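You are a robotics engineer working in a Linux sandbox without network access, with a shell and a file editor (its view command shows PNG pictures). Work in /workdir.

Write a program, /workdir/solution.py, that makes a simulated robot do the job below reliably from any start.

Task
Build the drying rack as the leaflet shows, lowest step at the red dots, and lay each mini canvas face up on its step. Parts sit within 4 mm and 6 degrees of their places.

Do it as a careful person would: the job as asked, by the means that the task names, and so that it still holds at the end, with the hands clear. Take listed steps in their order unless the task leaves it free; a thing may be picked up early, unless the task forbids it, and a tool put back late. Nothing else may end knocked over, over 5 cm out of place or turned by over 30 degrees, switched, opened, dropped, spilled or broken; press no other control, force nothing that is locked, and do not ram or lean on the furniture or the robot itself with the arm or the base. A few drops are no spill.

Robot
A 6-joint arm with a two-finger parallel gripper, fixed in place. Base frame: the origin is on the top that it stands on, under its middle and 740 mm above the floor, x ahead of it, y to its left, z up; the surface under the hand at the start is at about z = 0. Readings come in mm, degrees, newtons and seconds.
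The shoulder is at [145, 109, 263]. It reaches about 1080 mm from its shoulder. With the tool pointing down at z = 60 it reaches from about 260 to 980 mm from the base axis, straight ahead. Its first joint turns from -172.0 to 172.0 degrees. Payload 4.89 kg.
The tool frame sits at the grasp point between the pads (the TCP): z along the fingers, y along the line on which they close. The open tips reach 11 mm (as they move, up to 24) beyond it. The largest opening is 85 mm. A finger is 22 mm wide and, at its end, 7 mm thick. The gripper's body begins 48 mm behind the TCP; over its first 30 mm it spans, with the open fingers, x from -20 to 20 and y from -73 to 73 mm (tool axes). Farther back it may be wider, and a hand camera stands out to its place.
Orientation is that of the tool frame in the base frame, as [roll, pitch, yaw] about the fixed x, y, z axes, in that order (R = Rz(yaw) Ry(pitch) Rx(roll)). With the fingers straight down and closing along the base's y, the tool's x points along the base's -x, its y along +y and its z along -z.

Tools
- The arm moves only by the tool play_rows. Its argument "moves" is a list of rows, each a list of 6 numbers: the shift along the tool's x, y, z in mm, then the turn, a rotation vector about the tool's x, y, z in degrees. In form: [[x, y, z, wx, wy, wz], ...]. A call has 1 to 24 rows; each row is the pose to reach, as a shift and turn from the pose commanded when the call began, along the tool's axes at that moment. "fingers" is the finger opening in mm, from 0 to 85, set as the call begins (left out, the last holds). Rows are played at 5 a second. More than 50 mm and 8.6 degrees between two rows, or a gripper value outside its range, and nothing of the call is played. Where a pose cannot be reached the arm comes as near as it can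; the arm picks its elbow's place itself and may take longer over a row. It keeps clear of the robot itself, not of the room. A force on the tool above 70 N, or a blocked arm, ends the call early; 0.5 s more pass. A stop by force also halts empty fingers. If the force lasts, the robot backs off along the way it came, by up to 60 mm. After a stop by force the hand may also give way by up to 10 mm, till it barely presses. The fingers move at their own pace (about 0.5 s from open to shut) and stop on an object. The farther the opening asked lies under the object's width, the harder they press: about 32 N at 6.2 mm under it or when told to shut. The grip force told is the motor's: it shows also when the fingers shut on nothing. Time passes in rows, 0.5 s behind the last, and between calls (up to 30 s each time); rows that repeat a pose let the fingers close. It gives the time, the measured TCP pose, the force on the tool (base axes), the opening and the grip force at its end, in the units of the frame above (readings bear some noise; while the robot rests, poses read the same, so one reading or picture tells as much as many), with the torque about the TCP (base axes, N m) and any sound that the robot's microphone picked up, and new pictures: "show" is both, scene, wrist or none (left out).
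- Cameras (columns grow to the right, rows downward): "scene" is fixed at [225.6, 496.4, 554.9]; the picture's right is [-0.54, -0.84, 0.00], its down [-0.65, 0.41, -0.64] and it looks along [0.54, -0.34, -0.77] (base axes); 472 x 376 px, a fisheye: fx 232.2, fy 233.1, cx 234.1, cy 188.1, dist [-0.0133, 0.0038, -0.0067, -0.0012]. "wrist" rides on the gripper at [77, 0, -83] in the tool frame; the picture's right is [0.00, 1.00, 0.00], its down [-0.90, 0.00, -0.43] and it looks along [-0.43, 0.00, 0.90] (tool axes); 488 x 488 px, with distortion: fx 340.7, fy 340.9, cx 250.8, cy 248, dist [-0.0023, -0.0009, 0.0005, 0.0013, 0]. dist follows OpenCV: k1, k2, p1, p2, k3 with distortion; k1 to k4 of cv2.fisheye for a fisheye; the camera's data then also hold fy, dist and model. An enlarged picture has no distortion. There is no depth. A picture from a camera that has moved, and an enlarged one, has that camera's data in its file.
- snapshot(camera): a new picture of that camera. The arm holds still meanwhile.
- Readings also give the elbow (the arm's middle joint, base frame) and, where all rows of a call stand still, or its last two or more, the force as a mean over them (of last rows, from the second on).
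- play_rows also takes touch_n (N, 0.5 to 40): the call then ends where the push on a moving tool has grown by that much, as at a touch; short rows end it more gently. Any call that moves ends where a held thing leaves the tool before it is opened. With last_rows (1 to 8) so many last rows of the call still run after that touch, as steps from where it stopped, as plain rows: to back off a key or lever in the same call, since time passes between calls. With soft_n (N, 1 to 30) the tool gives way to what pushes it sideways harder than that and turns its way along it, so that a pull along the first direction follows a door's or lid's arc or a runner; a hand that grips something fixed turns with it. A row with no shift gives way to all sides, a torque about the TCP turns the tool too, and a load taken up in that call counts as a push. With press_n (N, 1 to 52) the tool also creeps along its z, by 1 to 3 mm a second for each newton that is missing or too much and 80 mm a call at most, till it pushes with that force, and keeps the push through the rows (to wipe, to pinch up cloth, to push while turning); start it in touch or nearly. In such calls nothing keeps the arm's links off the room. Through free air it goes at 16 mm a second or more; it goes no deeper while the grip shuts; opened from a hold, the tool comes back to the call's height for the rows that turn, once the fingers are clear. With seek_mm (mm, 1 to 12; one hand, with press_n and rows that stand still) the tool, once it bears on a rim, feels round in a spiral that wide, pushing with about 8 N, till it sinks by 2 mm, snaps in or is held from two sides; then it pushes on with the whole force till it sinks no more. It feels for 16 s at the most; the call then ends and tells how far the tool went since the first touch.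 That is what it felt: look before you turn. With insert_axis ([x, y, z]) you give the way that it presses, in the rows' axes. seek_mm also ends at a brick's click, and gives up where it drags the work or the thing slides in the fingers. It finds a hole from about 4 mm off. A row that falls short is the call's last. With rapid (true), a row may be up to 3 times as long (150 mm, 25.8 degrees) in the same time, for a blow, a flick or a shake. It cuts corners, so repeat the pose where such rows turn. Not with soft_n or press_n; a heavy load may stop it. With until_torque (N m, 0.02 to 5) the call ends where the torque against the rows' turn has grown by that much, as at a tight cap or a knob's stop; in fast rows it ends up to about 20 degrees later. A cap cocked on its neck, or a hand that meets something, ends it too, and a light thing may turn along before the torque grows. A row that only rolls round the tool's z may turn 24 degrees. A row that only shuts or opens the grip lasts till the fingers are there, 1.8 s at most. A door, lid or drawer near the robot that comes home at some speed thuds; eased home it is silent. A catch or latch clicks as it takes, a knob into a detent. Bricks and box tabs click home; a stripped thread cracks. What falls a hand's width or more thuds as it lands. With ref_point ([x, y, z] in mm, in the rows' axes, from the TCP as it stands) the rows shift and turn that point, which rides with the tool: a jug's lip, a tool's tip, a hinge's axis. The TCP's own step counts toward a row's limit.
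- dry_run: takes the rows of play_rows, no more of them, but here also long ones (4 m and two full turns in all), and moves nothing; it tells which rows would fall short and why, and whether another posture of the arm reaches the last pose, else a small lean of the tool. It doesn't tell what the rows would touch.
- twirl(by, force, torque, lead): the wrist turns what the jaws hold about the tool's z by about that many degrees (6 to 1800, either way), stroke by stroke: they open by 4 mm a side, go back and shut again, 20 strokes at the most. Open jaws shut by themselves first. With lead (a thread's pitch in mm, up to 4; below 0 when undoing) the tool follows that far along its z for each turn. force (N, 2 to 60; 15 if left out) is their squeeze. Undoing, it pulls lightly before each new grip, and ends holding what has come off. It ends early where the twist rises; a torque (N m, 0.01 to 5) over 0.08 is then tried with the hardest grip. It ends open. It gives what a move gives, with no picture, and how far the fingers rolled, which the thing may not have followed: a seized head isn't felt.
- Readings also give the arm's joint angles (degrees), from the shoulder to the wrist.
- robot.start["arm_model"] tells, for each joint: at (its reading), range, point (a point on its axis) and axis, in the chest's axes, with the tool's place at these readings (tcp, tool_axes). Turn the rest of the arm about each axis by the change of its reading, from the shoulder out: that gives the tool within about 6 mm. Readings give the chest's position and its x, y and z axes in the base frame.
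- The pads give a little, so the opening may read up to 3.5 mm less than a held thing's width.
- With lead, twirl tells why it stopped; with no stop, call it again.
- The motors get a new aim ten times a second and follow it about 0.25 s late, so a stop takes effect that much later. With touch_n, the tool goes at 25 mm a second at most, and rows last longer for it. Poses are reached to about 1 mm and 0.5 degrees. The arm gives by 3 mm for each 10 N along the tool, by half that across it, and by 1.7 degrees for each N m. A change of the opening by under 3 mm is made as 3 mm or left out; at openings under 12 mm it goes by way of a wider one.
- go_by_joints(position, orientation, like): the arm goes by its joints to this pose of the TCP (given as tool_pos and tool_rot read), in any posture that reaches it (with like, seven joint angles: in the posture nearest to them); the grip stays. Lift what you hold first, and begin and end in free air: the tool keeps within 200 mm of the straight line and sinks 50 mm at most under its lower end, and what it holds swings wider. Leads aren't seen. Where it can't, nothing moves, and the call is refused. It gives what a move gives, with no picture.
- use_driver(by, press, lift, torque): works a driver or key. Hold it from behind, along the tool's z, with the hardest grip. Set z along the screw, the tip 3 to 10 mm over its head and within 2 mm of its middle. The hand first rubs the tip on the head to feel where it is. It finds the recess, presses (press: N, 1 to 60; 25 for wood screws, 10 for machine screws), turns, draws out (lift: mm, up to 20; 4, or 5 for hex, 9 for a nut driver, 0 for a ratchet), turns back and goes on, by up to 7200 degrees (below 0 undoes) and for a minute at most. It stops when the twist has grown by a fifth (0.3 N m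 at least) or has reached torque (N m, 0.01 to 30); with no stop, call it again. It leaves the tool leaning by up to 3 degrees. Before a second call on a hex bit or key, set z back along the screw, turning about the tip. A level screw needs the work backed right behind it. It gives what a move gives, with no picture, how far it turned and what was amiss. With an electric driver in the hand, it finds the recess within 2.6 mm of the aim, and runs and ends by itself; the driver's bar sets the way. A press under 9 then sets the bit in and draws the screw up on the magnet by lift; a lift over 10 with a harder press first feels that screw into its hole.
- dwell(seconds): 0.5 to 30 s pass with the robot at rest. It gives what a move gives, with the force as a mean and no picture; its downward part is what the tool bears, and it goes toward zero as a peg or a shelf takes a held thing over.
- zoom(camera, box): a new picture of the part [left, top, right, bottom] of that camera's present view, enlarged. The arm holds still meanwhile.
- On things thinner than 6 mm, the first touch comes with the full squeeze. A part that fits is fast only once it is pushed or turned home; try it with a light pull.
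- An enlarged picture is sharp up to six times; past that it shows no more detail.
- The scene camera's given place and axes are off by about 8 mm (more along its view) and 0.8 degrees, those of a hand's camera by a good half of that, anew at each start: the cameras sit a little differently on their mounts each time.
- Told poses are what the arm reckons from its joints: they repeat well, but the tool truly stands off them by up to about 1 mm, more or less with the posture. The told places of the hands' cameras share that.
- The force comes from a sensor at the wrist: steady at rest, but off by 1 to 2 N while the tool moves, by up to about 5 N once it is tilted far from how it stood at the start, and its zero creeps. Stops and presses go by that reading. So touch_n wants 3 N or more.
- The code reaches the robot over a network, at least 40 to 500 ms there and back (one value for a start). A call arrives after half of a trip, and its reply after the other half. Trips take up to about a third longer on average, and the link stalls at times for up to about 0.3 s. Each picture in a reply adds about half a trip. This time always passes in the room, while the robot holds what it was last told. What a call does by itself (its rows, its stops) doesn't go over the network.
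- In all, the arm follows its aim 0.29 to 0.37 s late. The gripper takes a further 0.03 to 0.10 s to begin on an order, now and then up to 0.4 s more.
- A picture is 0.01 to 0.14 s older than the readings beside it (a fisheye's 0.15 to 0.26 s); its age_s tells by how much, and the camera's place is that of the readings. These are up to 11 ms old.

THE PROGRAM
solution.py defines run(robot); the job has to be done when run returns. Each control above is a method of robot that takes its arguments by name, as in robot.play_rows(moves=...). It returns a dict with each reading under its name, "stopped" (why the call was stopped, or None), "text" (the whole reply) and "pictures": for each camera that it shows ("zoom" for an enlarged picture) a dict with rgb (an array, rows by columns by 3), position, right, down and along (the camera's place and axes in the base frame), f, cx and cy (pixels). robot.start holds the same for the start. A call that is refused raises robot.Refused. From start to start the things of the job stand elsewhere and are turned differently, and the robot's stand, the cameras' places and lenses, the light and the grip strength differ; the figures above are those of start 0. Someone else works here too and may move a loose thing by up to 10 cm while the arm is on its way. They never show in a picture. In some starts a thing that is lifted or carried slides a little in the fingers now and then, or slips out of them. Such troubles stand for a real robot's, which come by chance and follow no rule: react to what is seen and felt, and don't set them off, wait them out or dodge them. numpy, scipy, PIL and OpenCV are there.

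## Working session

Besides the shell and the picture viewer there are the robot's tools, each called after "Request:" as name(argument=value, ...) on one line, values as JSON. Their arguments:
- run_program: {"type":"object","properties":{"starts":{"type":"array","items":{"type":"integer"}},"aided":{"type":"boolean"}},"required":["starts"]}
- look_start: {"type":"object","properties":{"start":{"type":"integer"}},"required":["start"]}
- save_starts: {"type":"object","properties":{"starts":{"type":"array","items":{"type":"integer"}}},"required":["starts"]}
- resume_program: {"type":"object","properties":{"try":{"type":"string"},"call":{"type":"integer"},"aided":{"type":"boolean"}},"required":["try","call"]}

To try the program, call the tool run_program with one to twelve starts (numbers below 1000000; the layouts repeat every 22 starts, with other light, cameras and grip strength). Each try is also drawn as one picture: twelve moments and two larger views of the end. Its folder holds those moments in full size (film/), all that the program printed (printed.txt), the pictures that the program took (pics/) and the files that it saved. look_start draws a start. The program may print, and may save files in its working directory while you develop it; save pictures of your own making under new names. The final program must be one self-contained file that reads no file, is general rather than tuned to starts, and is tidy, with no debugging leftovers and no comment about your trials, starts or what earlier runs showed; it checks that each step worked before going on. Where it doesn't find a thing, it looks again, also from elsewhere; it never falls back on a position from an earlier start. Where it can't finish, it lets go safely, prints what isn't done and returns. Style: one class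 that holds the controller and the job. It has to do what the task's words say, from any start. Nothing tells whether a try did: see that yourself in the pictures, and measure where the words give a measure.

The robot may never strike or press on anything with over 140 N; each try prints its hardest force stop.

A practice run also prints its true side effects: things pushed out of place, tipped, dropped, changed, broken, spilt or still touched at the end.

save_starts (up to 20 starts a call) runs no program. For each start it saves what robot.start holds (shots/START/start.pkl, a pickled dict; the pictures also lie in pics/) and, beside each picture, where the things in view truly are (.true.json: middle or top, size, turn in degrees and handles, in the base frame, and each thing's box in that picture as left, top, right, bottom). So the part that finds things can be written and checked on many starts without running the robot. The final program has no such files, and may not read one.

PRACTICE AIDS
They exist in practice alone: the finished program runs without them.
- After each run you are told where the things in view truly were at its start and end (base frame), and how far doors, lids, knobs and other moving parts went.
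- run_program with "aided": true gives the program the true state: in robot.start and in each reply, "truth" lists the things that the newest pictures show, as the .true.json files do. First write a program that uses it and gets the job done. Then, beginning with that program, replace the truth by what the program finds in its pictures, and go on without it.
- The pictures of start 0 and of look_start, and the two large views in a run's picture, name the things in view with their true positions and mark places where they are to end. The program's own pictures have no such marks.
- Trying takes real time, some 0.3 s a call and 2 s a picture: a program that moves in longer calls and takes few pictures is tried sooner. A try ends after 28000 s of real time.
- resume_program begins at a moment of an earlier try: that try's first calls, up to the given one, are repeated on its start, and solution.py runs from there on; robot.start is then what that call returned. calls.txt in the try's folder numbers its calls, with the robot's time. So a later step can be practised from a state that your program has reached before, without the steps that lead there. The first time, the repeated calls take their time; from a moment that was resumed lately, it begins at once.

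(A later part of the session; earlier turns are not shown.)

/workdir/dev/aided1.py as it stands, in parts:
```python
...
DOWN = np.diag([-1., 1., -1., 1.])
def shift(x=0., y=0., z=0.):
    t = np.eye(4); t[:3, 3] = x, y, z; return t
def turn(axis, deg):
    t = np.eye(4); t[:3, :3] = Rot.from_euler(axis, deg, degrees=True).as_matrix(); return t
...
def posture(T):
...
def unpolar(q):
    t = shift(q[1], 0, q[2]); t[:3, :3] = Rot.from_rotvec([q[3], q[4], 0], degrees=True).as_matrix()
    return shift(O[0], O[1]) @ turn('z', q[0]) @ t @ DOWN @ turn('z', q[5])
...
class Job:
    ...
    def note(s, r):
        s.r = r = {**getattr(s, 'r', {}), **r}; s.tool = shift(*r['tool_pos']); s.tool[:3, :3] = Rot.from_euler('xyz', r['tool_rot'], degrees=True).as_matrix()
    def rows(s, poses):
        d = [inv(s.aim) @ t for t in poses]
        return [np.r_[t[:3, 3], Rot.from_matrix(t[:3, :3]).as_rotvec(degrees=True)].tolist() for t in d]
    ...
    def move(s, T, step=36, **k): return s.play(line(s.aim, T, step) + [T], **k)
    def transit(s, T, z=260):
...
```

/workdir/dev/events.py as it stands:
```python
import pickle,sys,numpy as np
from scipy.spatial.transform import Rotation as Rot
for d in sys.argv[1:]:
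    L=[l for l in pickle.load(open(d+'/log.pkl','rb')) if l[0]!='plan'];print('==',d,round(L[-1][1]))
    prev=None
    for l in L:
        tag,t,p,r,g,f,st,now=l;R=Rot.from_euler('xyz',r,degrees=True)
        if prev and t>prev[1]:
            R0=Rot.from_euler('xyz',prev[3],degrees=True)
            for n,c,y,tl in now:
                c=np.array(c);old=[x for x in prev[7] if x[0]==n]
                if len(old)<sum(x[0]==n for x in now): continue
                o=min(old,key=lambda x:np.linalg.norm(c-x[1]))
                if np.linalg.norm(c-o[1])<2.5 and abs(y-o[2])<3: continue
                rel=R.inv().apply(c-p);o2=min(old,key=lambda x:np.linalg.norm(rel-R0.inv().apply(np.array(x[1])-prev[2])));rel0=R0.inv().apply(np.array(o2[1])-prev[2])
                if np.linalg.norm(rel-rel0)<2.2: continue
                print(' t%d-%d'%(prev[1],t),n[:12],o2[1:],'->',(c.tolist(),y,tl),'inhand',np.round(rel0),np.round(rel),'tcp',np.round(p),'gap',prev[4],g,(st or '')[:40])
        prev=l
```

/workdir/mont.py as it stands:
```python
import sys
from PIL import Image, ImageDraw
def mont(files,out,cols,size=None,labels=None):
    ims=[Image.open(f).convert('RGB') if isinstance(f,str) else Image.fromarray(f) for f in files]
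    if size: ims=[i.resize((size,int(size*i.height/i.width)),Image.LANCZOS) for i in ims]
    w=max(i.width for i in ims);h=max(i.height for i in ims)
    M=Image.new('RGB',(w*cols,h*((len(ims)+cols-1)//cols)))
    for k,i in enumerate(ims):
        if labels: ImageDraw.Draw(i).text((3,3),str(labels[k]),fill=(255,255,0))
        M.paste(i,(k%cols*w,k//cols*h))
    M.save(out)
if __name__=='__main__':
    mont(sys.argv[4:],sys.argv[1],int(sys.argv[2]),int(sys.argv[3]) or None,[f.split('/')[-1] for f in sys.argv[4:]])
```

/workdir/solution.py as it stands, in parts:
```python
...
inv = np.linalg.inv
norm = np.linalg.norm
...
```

```bash
cd /workdir; python3 dev/events.py runs/008_start[1-6] | sed 's/\.0\b//g; s/\. / /g; s/\.\]/]/g; s/  */ /g' | cut -c1-190; python3 - <<'E'
import pickle,glob
for d in sorted(glob.glob('runs/008_start*')):
    for l in pickle.load(open(d+'/log.pkl','rb')):
        if l[0]=='plan' and l[1] in('short','stop'): print(d[-1],l[1],l[2][-330:].replace('\n','|'))
L=pickle.load(open('runs/008_start1/log.pkl','rb'))
for l in L[-5:]: print(l[:7], len(l[7]) if len(l)>7 else '')
E
```

```text
== runs/008_start1 399
 t94-96 stepped side ([310, -221, 88], -90, 1) -> ([310, -222, 77], -90, 0) inhand [ 6 1 30] [ 7 -1 41] tcp [ 317 -221 118] gap 9 23.8 
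 t240-241 wooden rail ([255, -131, 80], 90, 9) -> ([254, -132, 77], 90, 0) inhand [-14 -1 20] [-13 -0 23] tcp [ 258 -145 100] gap 11.7 25.7 
== runs/008_start2 629
 t41-43 drip tray ([490, 1, 15], -42, 0) -> ([445, -29, 15], -42, 0) inhand [-14 0 91] [42 14 76] tcp [492 3 82] gap 45.3 45.3 
 t93-94 stepped side ([376, 63, 89], -45, 1) -> ([376, 62, 77], -45, 1) inhand [ 5 0 28] [ 6 -0 40] tcp [380 66 117] gap 9.3 24.5 
 t248-252 wooden rail ([249, 65, 83], 135, 18) -> ([250, 63, 77], 135, 23) inhand [-14 25 44] [-12 30 33] tcp [286 82 98] gap 11.5 11.5 stopped in row 16: the force on the tool
 t524-530 green mini c ([533, 5, 238], -132, 8) -> ([265, 72, 167], -47, 21) inhand [-30 -0 25] [-28 -1 15] tcp [286 49 175] gap 50.8 52.4 
 t533-536 green mini c ([266, 72, 120], -47, 21) -> ([265, 73, 102], -46, 8) inhand [-28 -2 15] [-28 -2 22] tcp [287 49 116] gap 52.1 51.1 stopped in row 12: the force on the tool
 t536-538 green mini c ([265, 73, 102], -46, 8) -> ([264, 73, 91], -46, 0) inhand [-28 -2 22] [-26 -1 33] tcp [287 49 116] gap 51.1 58.9 
== runs/008_start3 573
 t119-121 stepped side ([302, 84, 72], -86, 0) -> ([301, 84, 102], -86, 0) inhand [ 3 -0 29] [ 2 -0 49] tcp [308 85 151] gap 8.7 8.7 
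 t235-237 canvas peg ([308, 660, 24], -90, 0) -> ([263, 660, 24], -90, 0) inhand [ 319 -126 231] [ 305 -199 159] tcp [246 297 184] gap 25.5 25.5 
 t286-288 canvas peg ([308, 660, 24], -90, 0) -> ([263, 660, 24], -90, 0) inhand [ 270 -195 237] [ 303 -235 161] tcp [275 276 184] gap 25.5 25.5 
== runs/008_start4 637
 t41-43 drip tray ([339, -154, 15], -91, 0) -> ([288, -158, 15], -90, 0) inhand [-9 0 66] [44 -4 56] tcp [ 341 -154 62] gap 45.1 45.1 
 t531-535 leaflet ([574, 6, 133], -91, 0) -> ([584, -2, 133], -88, 0) inhand [-110 -39 103] [-341 -34 41] tcp [ 586 -345 172] gap 60.1 60.1 
== runs/008_start5 629
 t103-105 stepped side ([446, -7, 89], -45, 1) -> ([445, -7, 77], -45, 1) inhand [ 5 0 29] [ 6 1 41] tcp [450 -3 118] gap 9 24.6 
== runs/008_start6 589
 t83-85 stepped side ([312, 29, 72], -83, 0) -> ([311, 29, 104], -83, 0) inhand [ 2 -0 29] [ 2 0 47] tcp [317 30 151] gap 8.8 8.8 
 t119-124 stepped side ([307, 73, 122], -83, 0) -> ([310, -45, 123], -89, 1) inhand [ 2 0 30] [ 2 0 34] tcp [315 -45 157] gap 8.8 8.8 
 t128-129 stepped side ([311, -45, 87], -90, 2) -> ([310, -45, 77], -90, 0) inhand [ 2 -0 34] [ 1 -1 44] tcp [315 -44 121] gap 9.2 24.4 
1 short force: [-0.43, -0.1, 0.11]|torque: [0.03, -0.12, 0.02]|finger_gap: 25.7|grip_force: 0.2|joint angles: [25.1, -7.1, 0.0, 138.0, 130.9, 89.7, 93.7]|elbow: [10.1, -16.2, 685.1]|joints allow a turn about the tool's z of: [80.0, -260.0]|chest position: [0.1, -0.2, 263.3]|chest axes: [[1.0, 0.0, 0.0], [0.0, 1.0, 0.0], [0.0, 0.0, 1.0]]
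2 short orce: [0.08, 0.26, -0.59]|torque: [-0.03, 0.0, -0.02]|finger_gap: 25.7|grip_force: 0.2|joint angles: [72.0, 19.4, 0.0, 131.0, 150.5, 90.1, 133.1]|elbow: [97.0, 136.0, 664.2]|joints allow a turn about the tool's z of: [40.0, -300.0]|chest position: [0.0, -0.0, 262.9]|chest axes: [[1.0, 0.0, 0.0], [0.0, 1.0, 0.0], [0.0, 0.0, 1.0]]
2 short rce: [2.19, 1.94, 2.64]|torque: [0.22, 0.04, 0.13]|finger_gap: 11.5|grip_force: 27.9|joint angles: [-7.2, -15.7, 0.0, 156.4, 140.9, 89.7, -142.2]|elbow: [-53.1, 21.0, 672.1]|joints allow a turn about the tool's z of: [310.0, -30.0]|chest position: [0.0, -0.0, 262.9]|chest axes: [[1.0, 0.0, 0.0], [0.0, 1.0, 0.0], [0.0, 0.0, 1.0]]
2 short force: [0.05, 0.05, -1.17]|torque: [0.04, -0.02, -0.02]|finger_gap: 25.7|grip_force: 0.0|joint angles: [69.1, 8.8, 0.0, 122.8, 131.1, 90.1, 130.2]|elbow: [77.0, 63.0, 683.1]|joints allow a turn about the tool's z of: [40.0, -300.0]|chest position: [0.0, -0.0, 262.9]|chest axes: [[1.0, 0.0, 0.0], [0.0, 1.0, 0.0], [0.0, 0.0, 1.0]]
4 short [-1.21, -0.59, 0.39]|torque: [0.08, -0.21, 0.03]|finger_gap: 65.6|grip_force: 0.0|joint angles: [-46.3, 35.3, 0.0, 120.2, 130.6, 122.8, -49.2]|elbow: [235.1, -171.9, 610.0]|joints allow a turn about the tool's z of: [220.0, -120.0]|chest position: [0.2, -0.1, 263.0]|chest axes: [[1.0, 0.0, 0.0], [0.0, 1.0, 0.0], [0.0, 0.0, 1.0]]
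5 short force: [0.05, -0.08, -0.17]|torque: [-0.01, -0.03, 0.0]|finger_gap: 26.5|grip_force: 0.0|joint angles: [58.2, 10.2, 0.0, 137.0, 147.3, 89.8, 105.8]|elbow: [94.1, 68.0, 680.9]|joints allow a turn about the tool's z of: [70.0, -280.0]|chest position: [0.1, 0.1, 263.1]|chest axes: [[1.0, 0.0, 0.0], [0.0, 1.0, 0.0], [0.0, 0.0, 1.0]]
('play', 390.4, [417.8, 307.9, 184.9], [-180.0, -0.1, 111.1], 25.7, [0.2, 0.3, 0.7], None) 15
('play', 393.2, [418.0, 307.7, 144.9], [-180.0, 0.0, 111.1], 25.7, [-0.1, 0.3, 0.4], None) 15
('play', 395.8, [417.6, 307.4, 110.2], [-180.0, 0.0, 111.1], 25.7, [-0.1, 0.1, 0.1], None) 0
('play', 398.1, [417.6, 307.4, 110.2], [-180.0, 0.0, 111.1], 25.7, [0.2, 0.5, 0.2], None) 0
('wooden rail over', 399.2, [417.6, 307.4, 110.2], [-180.0, -0.1, 111.1], 25.7, [-0.1, 0.0, 0.7], None) 0
```

```bash
cd /workdir
cat dev/aided1.py | sed '/^def run(robot)/,$d' > solution.py; cat >> solution.py <<'E'
def run(robot):
    j=Job(robot); j.move(shift(z=60)@j.aim); j.transit(unpolar([-70,420,400,0,0,0]),350)
    j.note(robot.snapshot(camera='scene'))
    def dry(*T): return robot.dry_run(moves=j.rows(T))['text'][:260]
    V=shift(-167,-351,25)@turn('z',17)
    for e,l,f in ((0,0,0),(0,0,180),(50,30,0),(50,45,0),(50,55,0)):
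        T=V@shift(e)@turn('y',l)@DOWN@turn('z',f); print(e,l,f,round(posture(T)[0]),dry(shift(z=150)@T,T))
    for az in (-85,-95,-105,-115,-125,-140):
        print(az,[dry(unpolar([az,r,z,0,0,0]))[:5] for r,z in ((300,30),(420,30),(600,30),(420,300),(420,600))],[round(posture(unpolar([az,r,z,0,0,0]))[0]) for r,z in ((300,30),(420,30),(600,30),(420,300),(420,600))])
    j.transit(unpolar([-75,420,560,25,10,0]),350); robot.snapshot(camera='wrist')
E
python3 -c "
from mont import *
mont([f'shots/{s}/pics/000_scene.png' for s in (15,16,17,19)],'/tmp/a.png',4,None,(15,16,17,19))"
```

```text
(no output)
```

Request:
run_program(starts=[17], aided=true)

```text
start 17: the program ran to its end; ended at 22 s after 41 calls; force stops 0; side effects: none; picture: runs/009_start17/film.png
truly, at the start (base frame, mm): drip tray middle [92.0, -297.0, 15.0], turned -137.0 degrees; stepped side middle [434.0, -50.0, 72.0], turned -133.0 degrees; stepped side middle [404.0, -83.0, 72.0], turned -133.0 degrees; wooden rail middle [400.0, 195.0, 14.0], turned -110.0 degrees; wooden rail middle [434.0, 183.0, 14.0], turned -110.0 degrees; wooden rail middle [468.0, 170.0, 14.0], turned -110.0 degrees; wooden rail middle [501.0, 158.0, 14.0], turned -110.0 degrees; wooden rail middle [535.0, 145.0, 14.0], turned -110.0 degrees; wooden rail middle [569.0, 133.0, 14.0], turned -110.0 degrees; green mini canvas middle [35.0, -494.0, 9.0], turned -99.0 degrees; magenta mini canvas middle [140.0, -601.0, 9.0], turned -126.0 degrees; violet mini canvas middle [-167.0, -351.0, 9.0], turned 17.0 degrees; side stand middle [419.0, -67.0, 13.0], turned -133.0 degrees; leaflet middle [395.0, -413.0, 133.0], turned -136.0 degrees; oak base middle [267.0, -172.0, 18.0], turned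 -135.0 degrees; rail cradle middle [484.0, 164.0, 7.0], turned -20.0 degrees
truly, at the end (base frame, mm): drip tray middle [92.0, -297.0, 15.0], turned -137.0 degrees; stepped side middle [434.0, -50.0, 72.0], turned -133.0 degrees; stepped side middle [404.0, -83.0, 72.0], turned -133.0 degrees; wooden rail middle [400.0, 195.0, 14.0], turned -110.0 degrees; wooden rail middle [434.0, 183.0, 14.0], turned -110.0 degrees; wooden rail middle [468.0, 170.0, 14.0], turned -110.0 degrees; wooden rail middle [501.0, 158.0, 14.0], turned -110.0 degrees; wooden rail middle [535.0, 145.0, 14.0], turned -110.0 degrees; wooden rail middle [569.0, 133.0, 14.0], turned -110.0 degrees; green mini canvas middle [35.0, -494.0, 9.0], turned -99.0 degrees; magenta mini canvas middle [140.0, -601.0, 9.0], turned -126.0 degrees; violet mini canvas middle [-167.0, -351.0, 9.0], turned 17.0 degrees
0 0 0 -74 would fall short: row 1, 2 (row 1: the arm would meet the robot's body; short by 303.0 mm and 60.0 degrees; no clear posture reaches the last pose from here)
0 0 180 -74 would fall short: row 1, 2 (row 1: the arm would meet the robot's body; short by 303.0 mm and 65.0 degrees; no clear posture reaches the last pose from here)
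50 30 0 8 would fall short: row 1, 2 (row 1: the arm would meet the robot's body; short by 164.0 mm and 37.0 degrees; no clear posture reaches the last pose from here)
50 45 0 32 would fall short: row 1, 2 (row 1: the arm would meet the robot's body; short by 86.0 mm and 21.0 degrees; no clear posture reaches the last pose from here; it does with the tool turned by [-9.0, 29.0, 0.0] degrees about the base axes)
50 55 0 27 would fall short: row 1, 2 (row 1: the arm would meet the robot's body; short by 51.0 mm and 13.0 degrees; no clear posture reaches the last pose from here; it does with the tool turned by [-4.0, 14.0, 0.0] degrees about the base axes)
-85 ['would', 'every', 'every', 'every', 'would'] [-12, 11, 61, 184, 149]
-95 ['would', 'would', 'every', 'would', 'would'] [-16, -20, 26, 186, 149]
-105 ['would', 'would', 'would', 'would', 'would'] [-24, -50, -4, 173, 149]
-115 ['would', 'would', 'would', 'would', 'would'] [-29, -64, -23, 153, 149]
-125 ['would', 'would', 'would', 'would', 'would'] [-39, -70, -23, 132, 132]
-140 ['would', 'would', 'would', 'would', 'would'] [-65, -81, -28, 98, 98]
```

View /tmp/a.png

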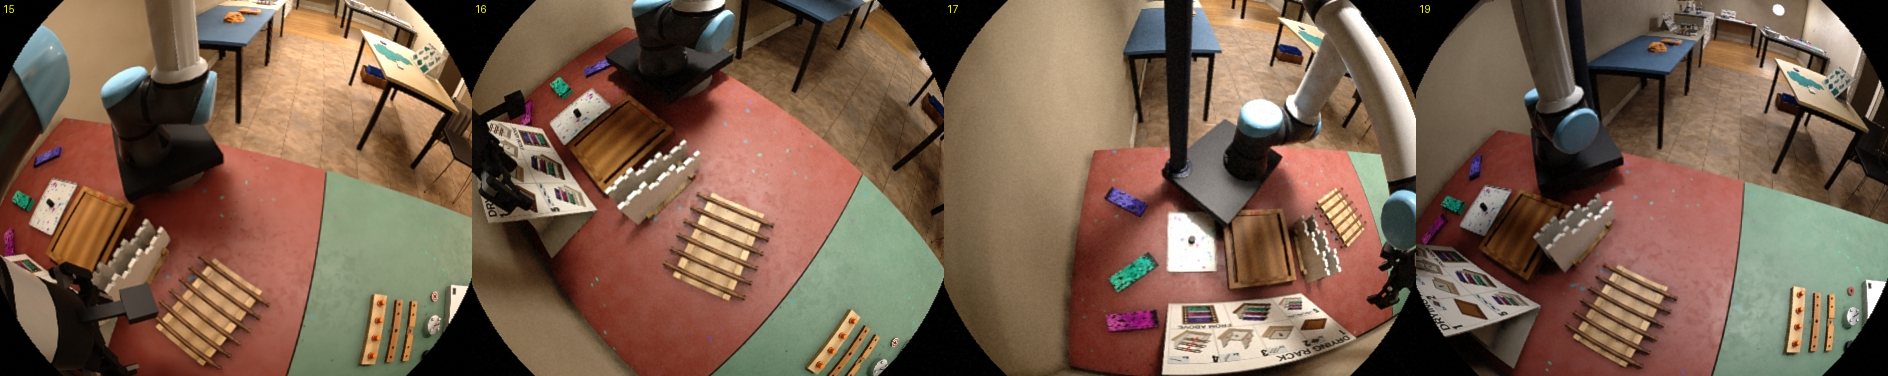

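```bash
cd /workdir
cat > dev/p1_geom.py <<'E'
"""Builds the drying rack from the leaflet and lays the three mini canvases on it.

Poses are 4x4 matrices in the robot's base frame, in millimetres; angles are in degrees.
The rack's frame lies on the table under the middle of the oak base, with x pointing away
from the red dots and y to the left.
"""
from itertools import product
from types import SimpleNamespace

import cv2
import numpy as np
from numpy.linalg import inv, norm
from scipy.ndimage import gaussian_filter1d
from scipy.spatial.transform import Rotation


# ---------------------------------------------------------------- rigid motions

def shift(x=0.0, y=0.0, z=0.0):
    pose = np.eye(4)
    pose[:3, 3] = x, y, z
    return pose


def twist(steps):
    """Poses from rows of a shift and a rotation vector."""
    steps = np.asarray(steps, float)
    poses = np.zeros(steps.shape[:-1] + (4, 4))
    poses[..., :3, :3] = Rotation.from_rotvec(steps[..., 3:], degrees=True).as_matrix()
    poses[..., :3, 3] = steps[..., :3]
    poses[..., 3, 3] = 1
    return poses


def untwist(poses):
    turns = Rotation.from_matrix(poses[..., :3, :3]).as_rotvec(degrees=True)
    return np.concatenate([poses[..., :3, 3], turns], -1)


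def turn(axis, degrees):
    return twist(np.eye(6)[3 + "xyz".index(axis)] * degrees)


def apply(poses, points):
    return np.asarray(points, float) @ np.swapaxes(poses[..., :3, :3], -1, -2) + poses[..., None, :3, 3]


def unit(vectors):
    return vectors / np.maximum(norm(vectors, axis=-1, keepdims=True), 1e-9)


def dot(a, b):
    return (a * b).sum(-1)


def apart(a, b):
    """Distance and angle between two poses."""
    step = untwist(inv(a) @ b)
    return norm(step[:3]), norm(step[3:])


def heading(pose):
    return np.degrees(np.arctan2(pose[1, 0], pose[0, 0]))


def eased(rows):
    """Fractions of a move that starts and ends gently, in a little more than so many rows."""
    count = int(np.ceil(rows)) + 2
    sizes = np.minimum(np.minimum(np.arange(1, count + 1), np.arange(count, 0, -1)), 2.5)
    return np.cumsum(sizes) / sizes.sum()


def line(start, end, step=34.0):
    move = untwist(inv(start) @ end)
    return start @ twist(np.outer(eased(max(norm(move[:3]) / step, norm(move[3:]) / 6)), move))


def to_segment(points, a, b):
    along = np.clip(dot(points - a, b - a) / np.maximum(dot(b - a, b - a), 1e-9), 0, 1)
    return norm(points - a - along[..., None] * (b - a), axis=-1)


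def to_box(points, box):
    """Signed distance to a box given as x0, x1, y0, y1, z0, z1."""
    out = np.maximum(np.subtract(box[0::2], points), np.subtract(points, box[1::2]))
    return norm(np.maximum(out, 0), axis=-1) + np.minimum(out.max(-1), 0)


# ---------------------------------------------------------------- the arm and its hand

DOWN = np.diag([-1.0, 1.0, -1.0, 1.0])
UP = np.array([0.0, 0.0, 1.0])
UPPER_ARM, FOREARM, SHOULDER_OFFSET, WRIST_OFFSET, WRIST_LINK, TOOL_LENGTH = 425, 392, 138, 134, 100, 242
POLE = np.array([-70.0, -157.0])
PLINTH = (-130, 150, -200, 131, 0, 100)


def tip_reach(gap):
    """How far the finger tips stand beyond the TCP at this opening."""
    return np.sqrt(57 ** 2 - (gap / 2 - 5.5) ** 2) - 33


def hand_spheres(gap):
    """Centres (tool frame) and radii of spheres that cover the hand with a little to spare."""
    half, tip = gap / 2, tip_reach(gap)
    spheres = [(80, 0, -96, 36), (52, 0, -125, 25)]
    spheres += [(0, 0, z, radius) for z, radius in ((-118, 44), (-150, 48), (-195, 52), (-242, 68))]
    for x, side in product((-1, 0, 1), (-1, 1)):
        spheres += [(10 * x, side * (half + y), tip - back, 1) for y, back in product((1, 6.5), (1, 10, 20))]
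        spheres += [(6 * x, side * (half + 9), tip - 28, 6), (6 * x, side * (half + 16), tip - 47, 11),
                    (6 * x, side * max(half + 21, 52), -62, 13)]
        spheres += [(12 * x, side * y, z, 9) for y, z in product((0, 16, 32), (-57, -74))]
    spheres = np.array(spheres, float)
    return spheres[:, :3], spheres[:, 3]


def posture(poses, hub):
    """The arm's posture for tool poses: its margin to the robot itself and to its joints' ends,
    the last joint's angle, and the places of the wrist's first links."""
    x, y, z = (poses[..., :3, k] for k in range(3))
    wrist = poses[..., :3, 3] - TOOL_LENGTH * z - hub
    radius = np.hypot(wrist[..., 0], wrist[..., 1])
    pan = np.arctan2(wrist[..., 1], wrist[..., 0]) - np.arcsin(WRIST_OFFSET / np.maximum(radius, WRIST_OFFSET))
    out = np.stack([np.cos(pan), np.sin(pan), 0 * pan], -1)
    left = np.cross(UP, out)
    link = unit(np.cross(z, left))
    inner = wrist - WRIST_LINK * link
    span = np.hypot(dot(inner, out), inner[..., 2]) + 1e-6
    lift = np.arctan2(dot(inner, out), inner[..., 2]) - np.arccos(
        np.clip((UPPER_ARM ** 2 + span ** 2 - FOREARM ** 2) / (2 * UPPER_ARM * span), -1, 1))
    roll = np.degrees(np.arctan2(dot(y, link), -dot(x, link)))
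    shoulder = hub + SHOULDER_OFFSET * left
    rise = UPPER_ARM * (np.sin(lift)[..., None] * out + np.cos(lift)[..., None] * UP)
    inner, elbow = hub + inner, hub + rise
    forearm_end = inner - WRIST_OFFSET * left
    margins = [to_segment(inner, shoulder, shoulder + rise) - 138, UPPER_ARM + FOREARM - 12 - span,
               radius - WRIST_OFFSET - 20, 4 * (175 - abs(roll)), 400 * (0.98 - abs(dot(z, left)))]
    for a, b in ((shoulder, shoulder + rise), (shoulder + rise, elbow), (elbow, forearm_end)):
        margins.append(to_segment(POLE, a[..., :2], b[..., :2]) - (72 if b is forearm_end else 85))
    for point, size in (((77, 0, -95), 111), ((0, 40, -60), 120), ((0, -40, -60), 120),
                        ((0, 0, -150), 155), ((0, 0, -240), 155), ((0, 0, 0), 100)):
        point = apply(poses, [point])[..., 0, :]
        margins += [to_segment(point, a, b) - size
                    for a, b in ((shoulder, shoulder + rise), (hub, shoulder), (hub, hub * [1, 1, 0.4]))]
        margins.append(to_box(point, PLINTH) - (size - 70))
    return SimpleNamespace(margin=np.min(margins, 0), roll=roll, links=np.stack([inner, forearm_end], -2))


def to_polar(pose, hub):
    """A tool pose as azimuth, radius and height about the first joint, two leans and the hand's spin."""
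    x, y = pose[:2, 3] - hub[:2]
    azimuth = np.degrees(np.arctan2(y, x))
    axes = turn("z", -azimuth) @ pose
    lean = unit(np.cross(-UP, axes[:3, 2])) * np.degrees(np.arccos(np.clip(-axes[2, 2], -1, 1)))
    spin = heading(DOWN @ twist(np.r_[0, 0, 0, -lean]) @ axes)
    spin += 360 * np.round((posture(pose, hub).roll - spin) / 360)
    return np.array([azimuth, np.hypot(x, y), pose[2, 3], lean[0], lean[1], spin])


def from_polar(polar, hub):
    azimuth, radius, height, lean_x, lean_y, spin = np.moveaxis(np.asarray(polar, float), -1, 0)
    none = 0 * azimuth
    return (shift(*hub[:2]) @ twist(np.stack([none] * 5 + [azimuth], -1))
            @ twist(np.stack([radius, none, height, lean_x, lean_y, none], -1))
            @ DOWN @ twist(np.stack([none] * 5 + [spin], -1)))


def sweep(start, end, hub):
    """Poses that swing the tool round the first joint between two polar poses."""
    change = end - start
    length = np.hypot(np.radians(change[0]) * max(start[1], end[1]), norm(change[1:3]))
    angle = abs(change[0] - change[5]) + norm(change[3:5])
    return from_polar(start + np.outer(eased(max(length / 34, angle / 6)), change), hub)
E
cat > dev/collect.py <<'E'
import pickle
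class Job:
    def __init__(s, robot):
        s.robot = robot; s.r = {}; s.note(robot.start); s.aim = s.tool.copy(); s.log = []; s.pics = []
        s.hub = np.array([60., 0, 263]); s.mount = None
        p = robot.start['pictures']['wrist']; C = shift(*p['position']); C[:3, :3] = np.array([p['right'], p['down'], p['along']]).T
        s.mount = inv(s.tool) @ C
    def note(s, r):
        s.r = r = {**s.r, **r}; s.tool = shift(*r['tool_pos']); s.tool[:3, :3] = Rotation.from_euler('xyz', r['tool_rot'], degrees=True).as_matrix()
    def play(s, poses, **k):
        a0 = s.aim
        for i in range(0, len(poses), 22):
            c = np.array(poses[i:i + 22])
            s.note(s.robot.play_rows(moves=untwist(inv(s.aim) @ c).tolist(), **k)); s.aim = c[-1]; s.watch('play')
            if s.r['stopped']:
                s.aim = s.tool.copy()
                if 'touch_n' not in k: s.log.append(('plan', 'stop', s.r['text']))
                if 'touch_n' in k or 'force' in s.r['stopped']: return False
        if apart(s.aim, s.tool)[0] > 1.5: s.note(s.robot.play_rows(moves=[[0] * 6] * 2))
        if apart(s.aim, s.tool)[0] > 1.5 or apart(s.aim, a0)[0] > 100: s.aim = s.tool.copy()
        return True
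    def move(s, T, step=34, **k): return s.play(list(line(s.aim, T, step)) + [T], **k)
    def transit(s, T, z=310):
        best = None
        for rmin in (0, 300, 360, 420):
            g = [np.maximum(to_polar(X, s.hub), [-999, rmin, z, -999, -999, -999]) for X in (s.aim, T)]
            path = np.concatenate([line(s.aim, from_polar(g[0], s.hub)), sweep(*g, s.hub), line(from_polar(g[1], s.hub), T), [T]])
            m = min(posture(path, s.hub).margin.min(), 25) - rmin / 100
            if best is None or m > best[0]: best = m, path
        return s.play(best[1])
    def fingers(s, g): s.play([s.aim] * 3, fingers=g)
    def truth(s, name):
        out = []
        for t in s.r['truth']:
            if name in t['name']:
                c, y = t['centre'], t['yaw']
                if 'rail' in name: T = shift(*c) @ turn('z', y)
                elif 'canvas' in name: T = shift(*c) @ turn('z', y + 180)
                else: T = shift(c[0], c[1], t['foot_top_z'][0]) @ turn('z', y + 90)
                out.append((T, t))
        return out
    def watch(s, tag):
        s.log.append((tag, s.r['time'], s.r['tool_pos'], s.r['tool_rot'], s.r['finger_gap'], s.r['ft_force'], s.r['stopped'], [(t['name'], t['centre'], t['yaw'], t['tilt']) for t in s.r['truth']]))
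    def snap(s, tag, box=None):
        r = s.robot.snapshot(camera='wrist') if box is None else s.robot.zoom(camera='wrist', box=box)
        s.note(r); s.pics.append((tag, list(r['pictures'].values())[0], s.tool.copy(), s.r['finger_gap'], r['truth']))
    def view(s, target, dist, roll=0, off=(0, 0)):
        az = np.degrees(np.arctan2(target[1], target[0] - 60)); c = []; cost = []
        for tx, ty, sp in product(range(-40, 41, 10), range(-50, 21, 10), range(-180, 180, 30)):
            C = shift(*target) @ turn('z', az) @ twist([0, 0, 0, tx, ty, 0]) @ turn('z', sp) @ DOWN @ turn('z', 90) @ shift(z=-dist) @ turn('x', -10)
            c.append(C @ inv(s.mount)); cost.append(np.hypot(tx - off[0], ty - off[1]) + abs((sp - roll + 180) % 360 - 180) / 4)
        c = np.array(c); W = apply(c, [[0, 0, -242]])[:, 0]
        cost = np.array(cost) + 3 * np.maximum(25 - posture(c, s.hub).margin, 0) + np.maximum(norm(W[:, :2] - target[:2], axis=1) - 130, 0) * (norm(W[:, :2] - [60, 0], axis=1) > 440)
        s.transit(c[cost.argmin()])
    def carry(s, name, start, goal, grasps, width, opening, lift, hover, n=0):
        if n > 3: return
        grasps_ = grasps
        G = np.array([g[1] for g in grasps]); pick = start @ G; place = np.array([goal @ turn('x', g[2]) @ g[1] for g in grasps])
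        m = np.min([posture(t, s.hub).margin for t in (pick, shift(z=lift) @ pick, place, shift(z=lift) @ place)], 0)
        k = np.argmin([g[0] for g in grasps] + 3 * np.maximum(18 - m, 0)); pick, place = pick[k], place[k]
        if m[k] < 0: print(name, 'unreachable'); return
        again = lambda T: s.carry(name, T, goal, grasps, width, opening, lift, hover, n + 1)
        def nearest(T):
            c = s.truth(name); return min(c, key=lambda t: norm((t[0] - T)[:3, 3])) if c else (T, {'tilt': 0})
        s.transit(shift(z=130) @ pick); s.fingers(opening)
        for z in (100, 80, 60, hover):
            if z >= hover: s.move(shift(z=z) @ pick, 8)
        s.snap(name + ' hover')
        if apart(nearest(start)[0], start)[0] > 4: return again(nearest(start)[0])
        s.move(pick, 2, touch_n=5); s.watch(name + ' down')
        if apart(nearest(start)[0], start)[0] > 4: return again(nearest(start)[0])
        s.fingers(max(0, width - 7)); s.watch(name + ' grip')
        s.move(shift(z=lift) @ pick, 6); s.watch(name + ' lifted')
        if s.r['finger_gap'] > width - 4: s.transit(shift(z=lift) @ place, 310 if width > 40 else 250); s.watch(name + ' carried')
        if s.r['finger_gap'] > width - 4: s.move(shift(z=22) @ place, 8); s.snap(name + ' held')
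        if s.r['finger_gap'] < width - 4:
            s.snap(name + ' lost'); s.robot.dwell(seconds=2); s.note(s.robot.snapshot(camera='scene')); s.watch('lost'); print(name, 'LOST'); return
        s.move(shift(z=-3) @ place, 1.5, touch_n=5); s.watch(name + ' touch')
        s.fingers(opening if width < 40 else width + 8); s.move(s.aim @ shift(z=-45), 12); s.watch(name + ' left')
    def run(s):
        s.move(shift(z=max(0, 330 - s.aim[2, 3])) @ s.aim); seen = {}
        for az, spin in ((-68, 55), (-60, 0), (-20, 0), (20, 0), (60, 0), (72, -45)):
            s.transit(from_polar([az, 360, 600, 0, 3, spin], s.hub)); s.snap('survey')
            for n in ('oak base', 'drip tray', 'stepped side', 'wooden rail', 'green mini canvas', 'magenta mini canvas', 'violet mini canvas'):
                if len(s.truth(n)) >= len(seen.get(n, [])): seen[n] = [t[0] for t in s.truth(n)]
        rack = seen['oak base'][0]
        for roll, d, off in ((0, 400, (0, 0)), (80, 330, (0, 0)), (-80, 330, (0, 0)), (0, 330, (0, 20)), (0, 480, (20, 0))):
            s.view(rack[:3, 3] + [0, 0, 29], d, roll, off); s.snap('base', [70, 15, 420, 365])
        for n, z, d in (('drip tray', 10, 320), ('stepped side', 90, 320), ('wooden rail', 14, 340)):
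            c = np.mean([T[:3, 3] for T in seen[n]], 0); c[2] = z
            for off in ((0, 0), (15, 0)):
                s.view(c, d, 0, off); s.snap(n + ' top', [80, 25, 410, 355])
        for n in ('green', 'magenta', 'violet'):
            s.view(seen[n + ' mini canvas'][0][:3, 3], 330); s.snap(n + ' top', [120, 60, 380, 320])
        grip = lambda x, z, lean, flip, w: shift(x, 0, z) @ turn('y', lean) @ DOWN @ turn('z', flip) @ shift(z=-tip_reach(w))
        tray = seen['drip tray'][0]
        if tray[:3, 0] @ rack[:3, 0] < 0: tray = tray @ turn('z', 180)
        s.carry('drip tray', tray, rack @ shift(z=29), [(abs(l) + f / 20, grip(-10 * np.tan(np.radians(l)), 9, l, f, 20), 0) for l in (0, 10, 15, 20, 25, 30) for f in (0, 180)], 20, 45, 50, 30)
        for T, v in zip(sorted(seen['stepped side'], key=lambda T: (inv(rack) @ T)[1, 3]), (-88, 88)):
            s.carry('stepped side', T, rack @ shift(0, v, 13), [(abs(l) + f / 20, grip(6 - l * .6, 69, l, f, 9), 0) for l in (0, 5, 10, 15) for f in (0, 180)], 9, 24, 50, 38)
        for T, (u, z) in zip(seen['wooden rail'], ((-88, 77), (-56, 77), (-16, 107), (16, 107), (56, 137), (88, 137))):
            g = [(abs(r), grip(-12 if f == 0 else 12, -4.5, 0, f, 12), r) for r in (0, 10, 20, 25, 30, 35) for f in (0, 180)]
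            s.carry('wooden rail', T, rack @ shift(u, 0, z) @ turn('z', 90), g, 12, 26, 35, 17)
        s.view(rack[:3, 3] + [0, 0, 100], 340); s.snap('rack', [70, 15, 420, 365])
        for n, u, z in (('green', -72, 91.5), ('magenta', 0, 121.5), ('violet', 72, 151.5)):
            n += ' mini canvas'
            g = [(abs(l) + abs(e) / 3 + 30 * (abs(l) > 15 and (l > 0) == (f > 0)), grip(e, -6.5 + 11 * abs(np.sin(np.radians(l))), l, f, 51), 0) for l in (0, 15, -15, 25, -25, 32, -32, 40, -40) for f in (0, 180) for e in (0, 30 * np.sign(l))]
            s.carry(n, seen[n][0], rack @ shift(u, 0, z) @ turn('z', 90), g, 51, 66, 35, 22)
        s.fingers(85); s.view(rack[:3, 3] + [0, 0, 100], 340); s.snap('rack', [70, 15, 420, 365])
        s.play([s.aim @ turn('y', -6 * k) @ shift(z=-20 * k) for k in range(1, 5)]); s.watch('end')
def run(robot):
    j = Job(robot)
    try: j.run()
    finally: pickle.dump(j.log, open('log.pkl', 'wb')); pickle.dump(j.pics, open('pics.pkl', 'wb'))
E
cat dev/p1_geom.py dev/collect.py > solution.py; python3 - <<'E'
exec(open('solution.py').read())
import pickle
r=type('R',(),{'start':pickle.load(open('shots/0/start.pkl','rb'))})
j=Job(r); print(np.round(j.mount,2))
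j.transit=lambda T:print(np.round(to_polar(T,j.hub)),np.round(posture(T,j.hub).margin),np.round((T@j.mount)[:3,2:].T,2).tolist())
j.view(np.array([310,67,29.]),400); j.view(np.array([310,67,29.]),330,80); j.view(np.array([-167,-351,9.]),330)
for az,spin in ((-68,55),(-60,0),(-20,0),(20,0),(60,0),(72,-45)): j.transit(from_polar([az,360,600,0,3,spin],j.hub))
E
df -h . | tail -1
```

```text
[[ -0.    -0.9   -0.43  76.4 ]
 [  1.    -0.    -0.     0.8 ]
 [  0.    -0.43   0.9  -83.1 ]
 [  0.     0.     0.     1.  ]]
[ 15. 310. 328.  -0.  16.  -0.] 86.0 [[0.17, 0.04, -0.98], [310.0, 67.0, 429.0]]
[ 26. 265. 258. -15.   3. -79.] 57.0 [[-0.04, 0.17, -0.98], [310.0, 67.0, 359.0]]
[-135.  398.  228.   20.    0.  -14.] 48.0 [[0.0, -0.59, -0.81], [-199.8, -198.11, 299.6]]
[-68. 360. 600.  -0.   3.  55.] 61.0 [[-0.25, -0.32, -0.91], [238.79, -274.23, 685.25]]
[-60. 360. 600.   0.   3.  -0.] 81.0 [[0.19, -0.33, -0.92], [204.72, -249.06, 686.98]]
[-20. 360. 600.  -0.   3.  -0.] 132.0 [[0.36, -0.13, -0.92], [330.96, -97.77, 686.98]]
[ 20. 360. 600.   0.   3.   0.] 76.0 [[0.36, 0.13, -0.92], [330.41, 99.27, 686.98]]
[ 60. 360. 600.  -0.   3.   0.] 18.0 [[0.19, 0.33, -0.92], [203.33, 249.86, 686.98]]
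[ 72. 360. 600.  -0.   3. -45.] 14.0 [[-0.21, 0.34, -0.92], [206.59, 278.15, 685.84]]
/dev/vda        252G  1.6G   80G   2% /
```

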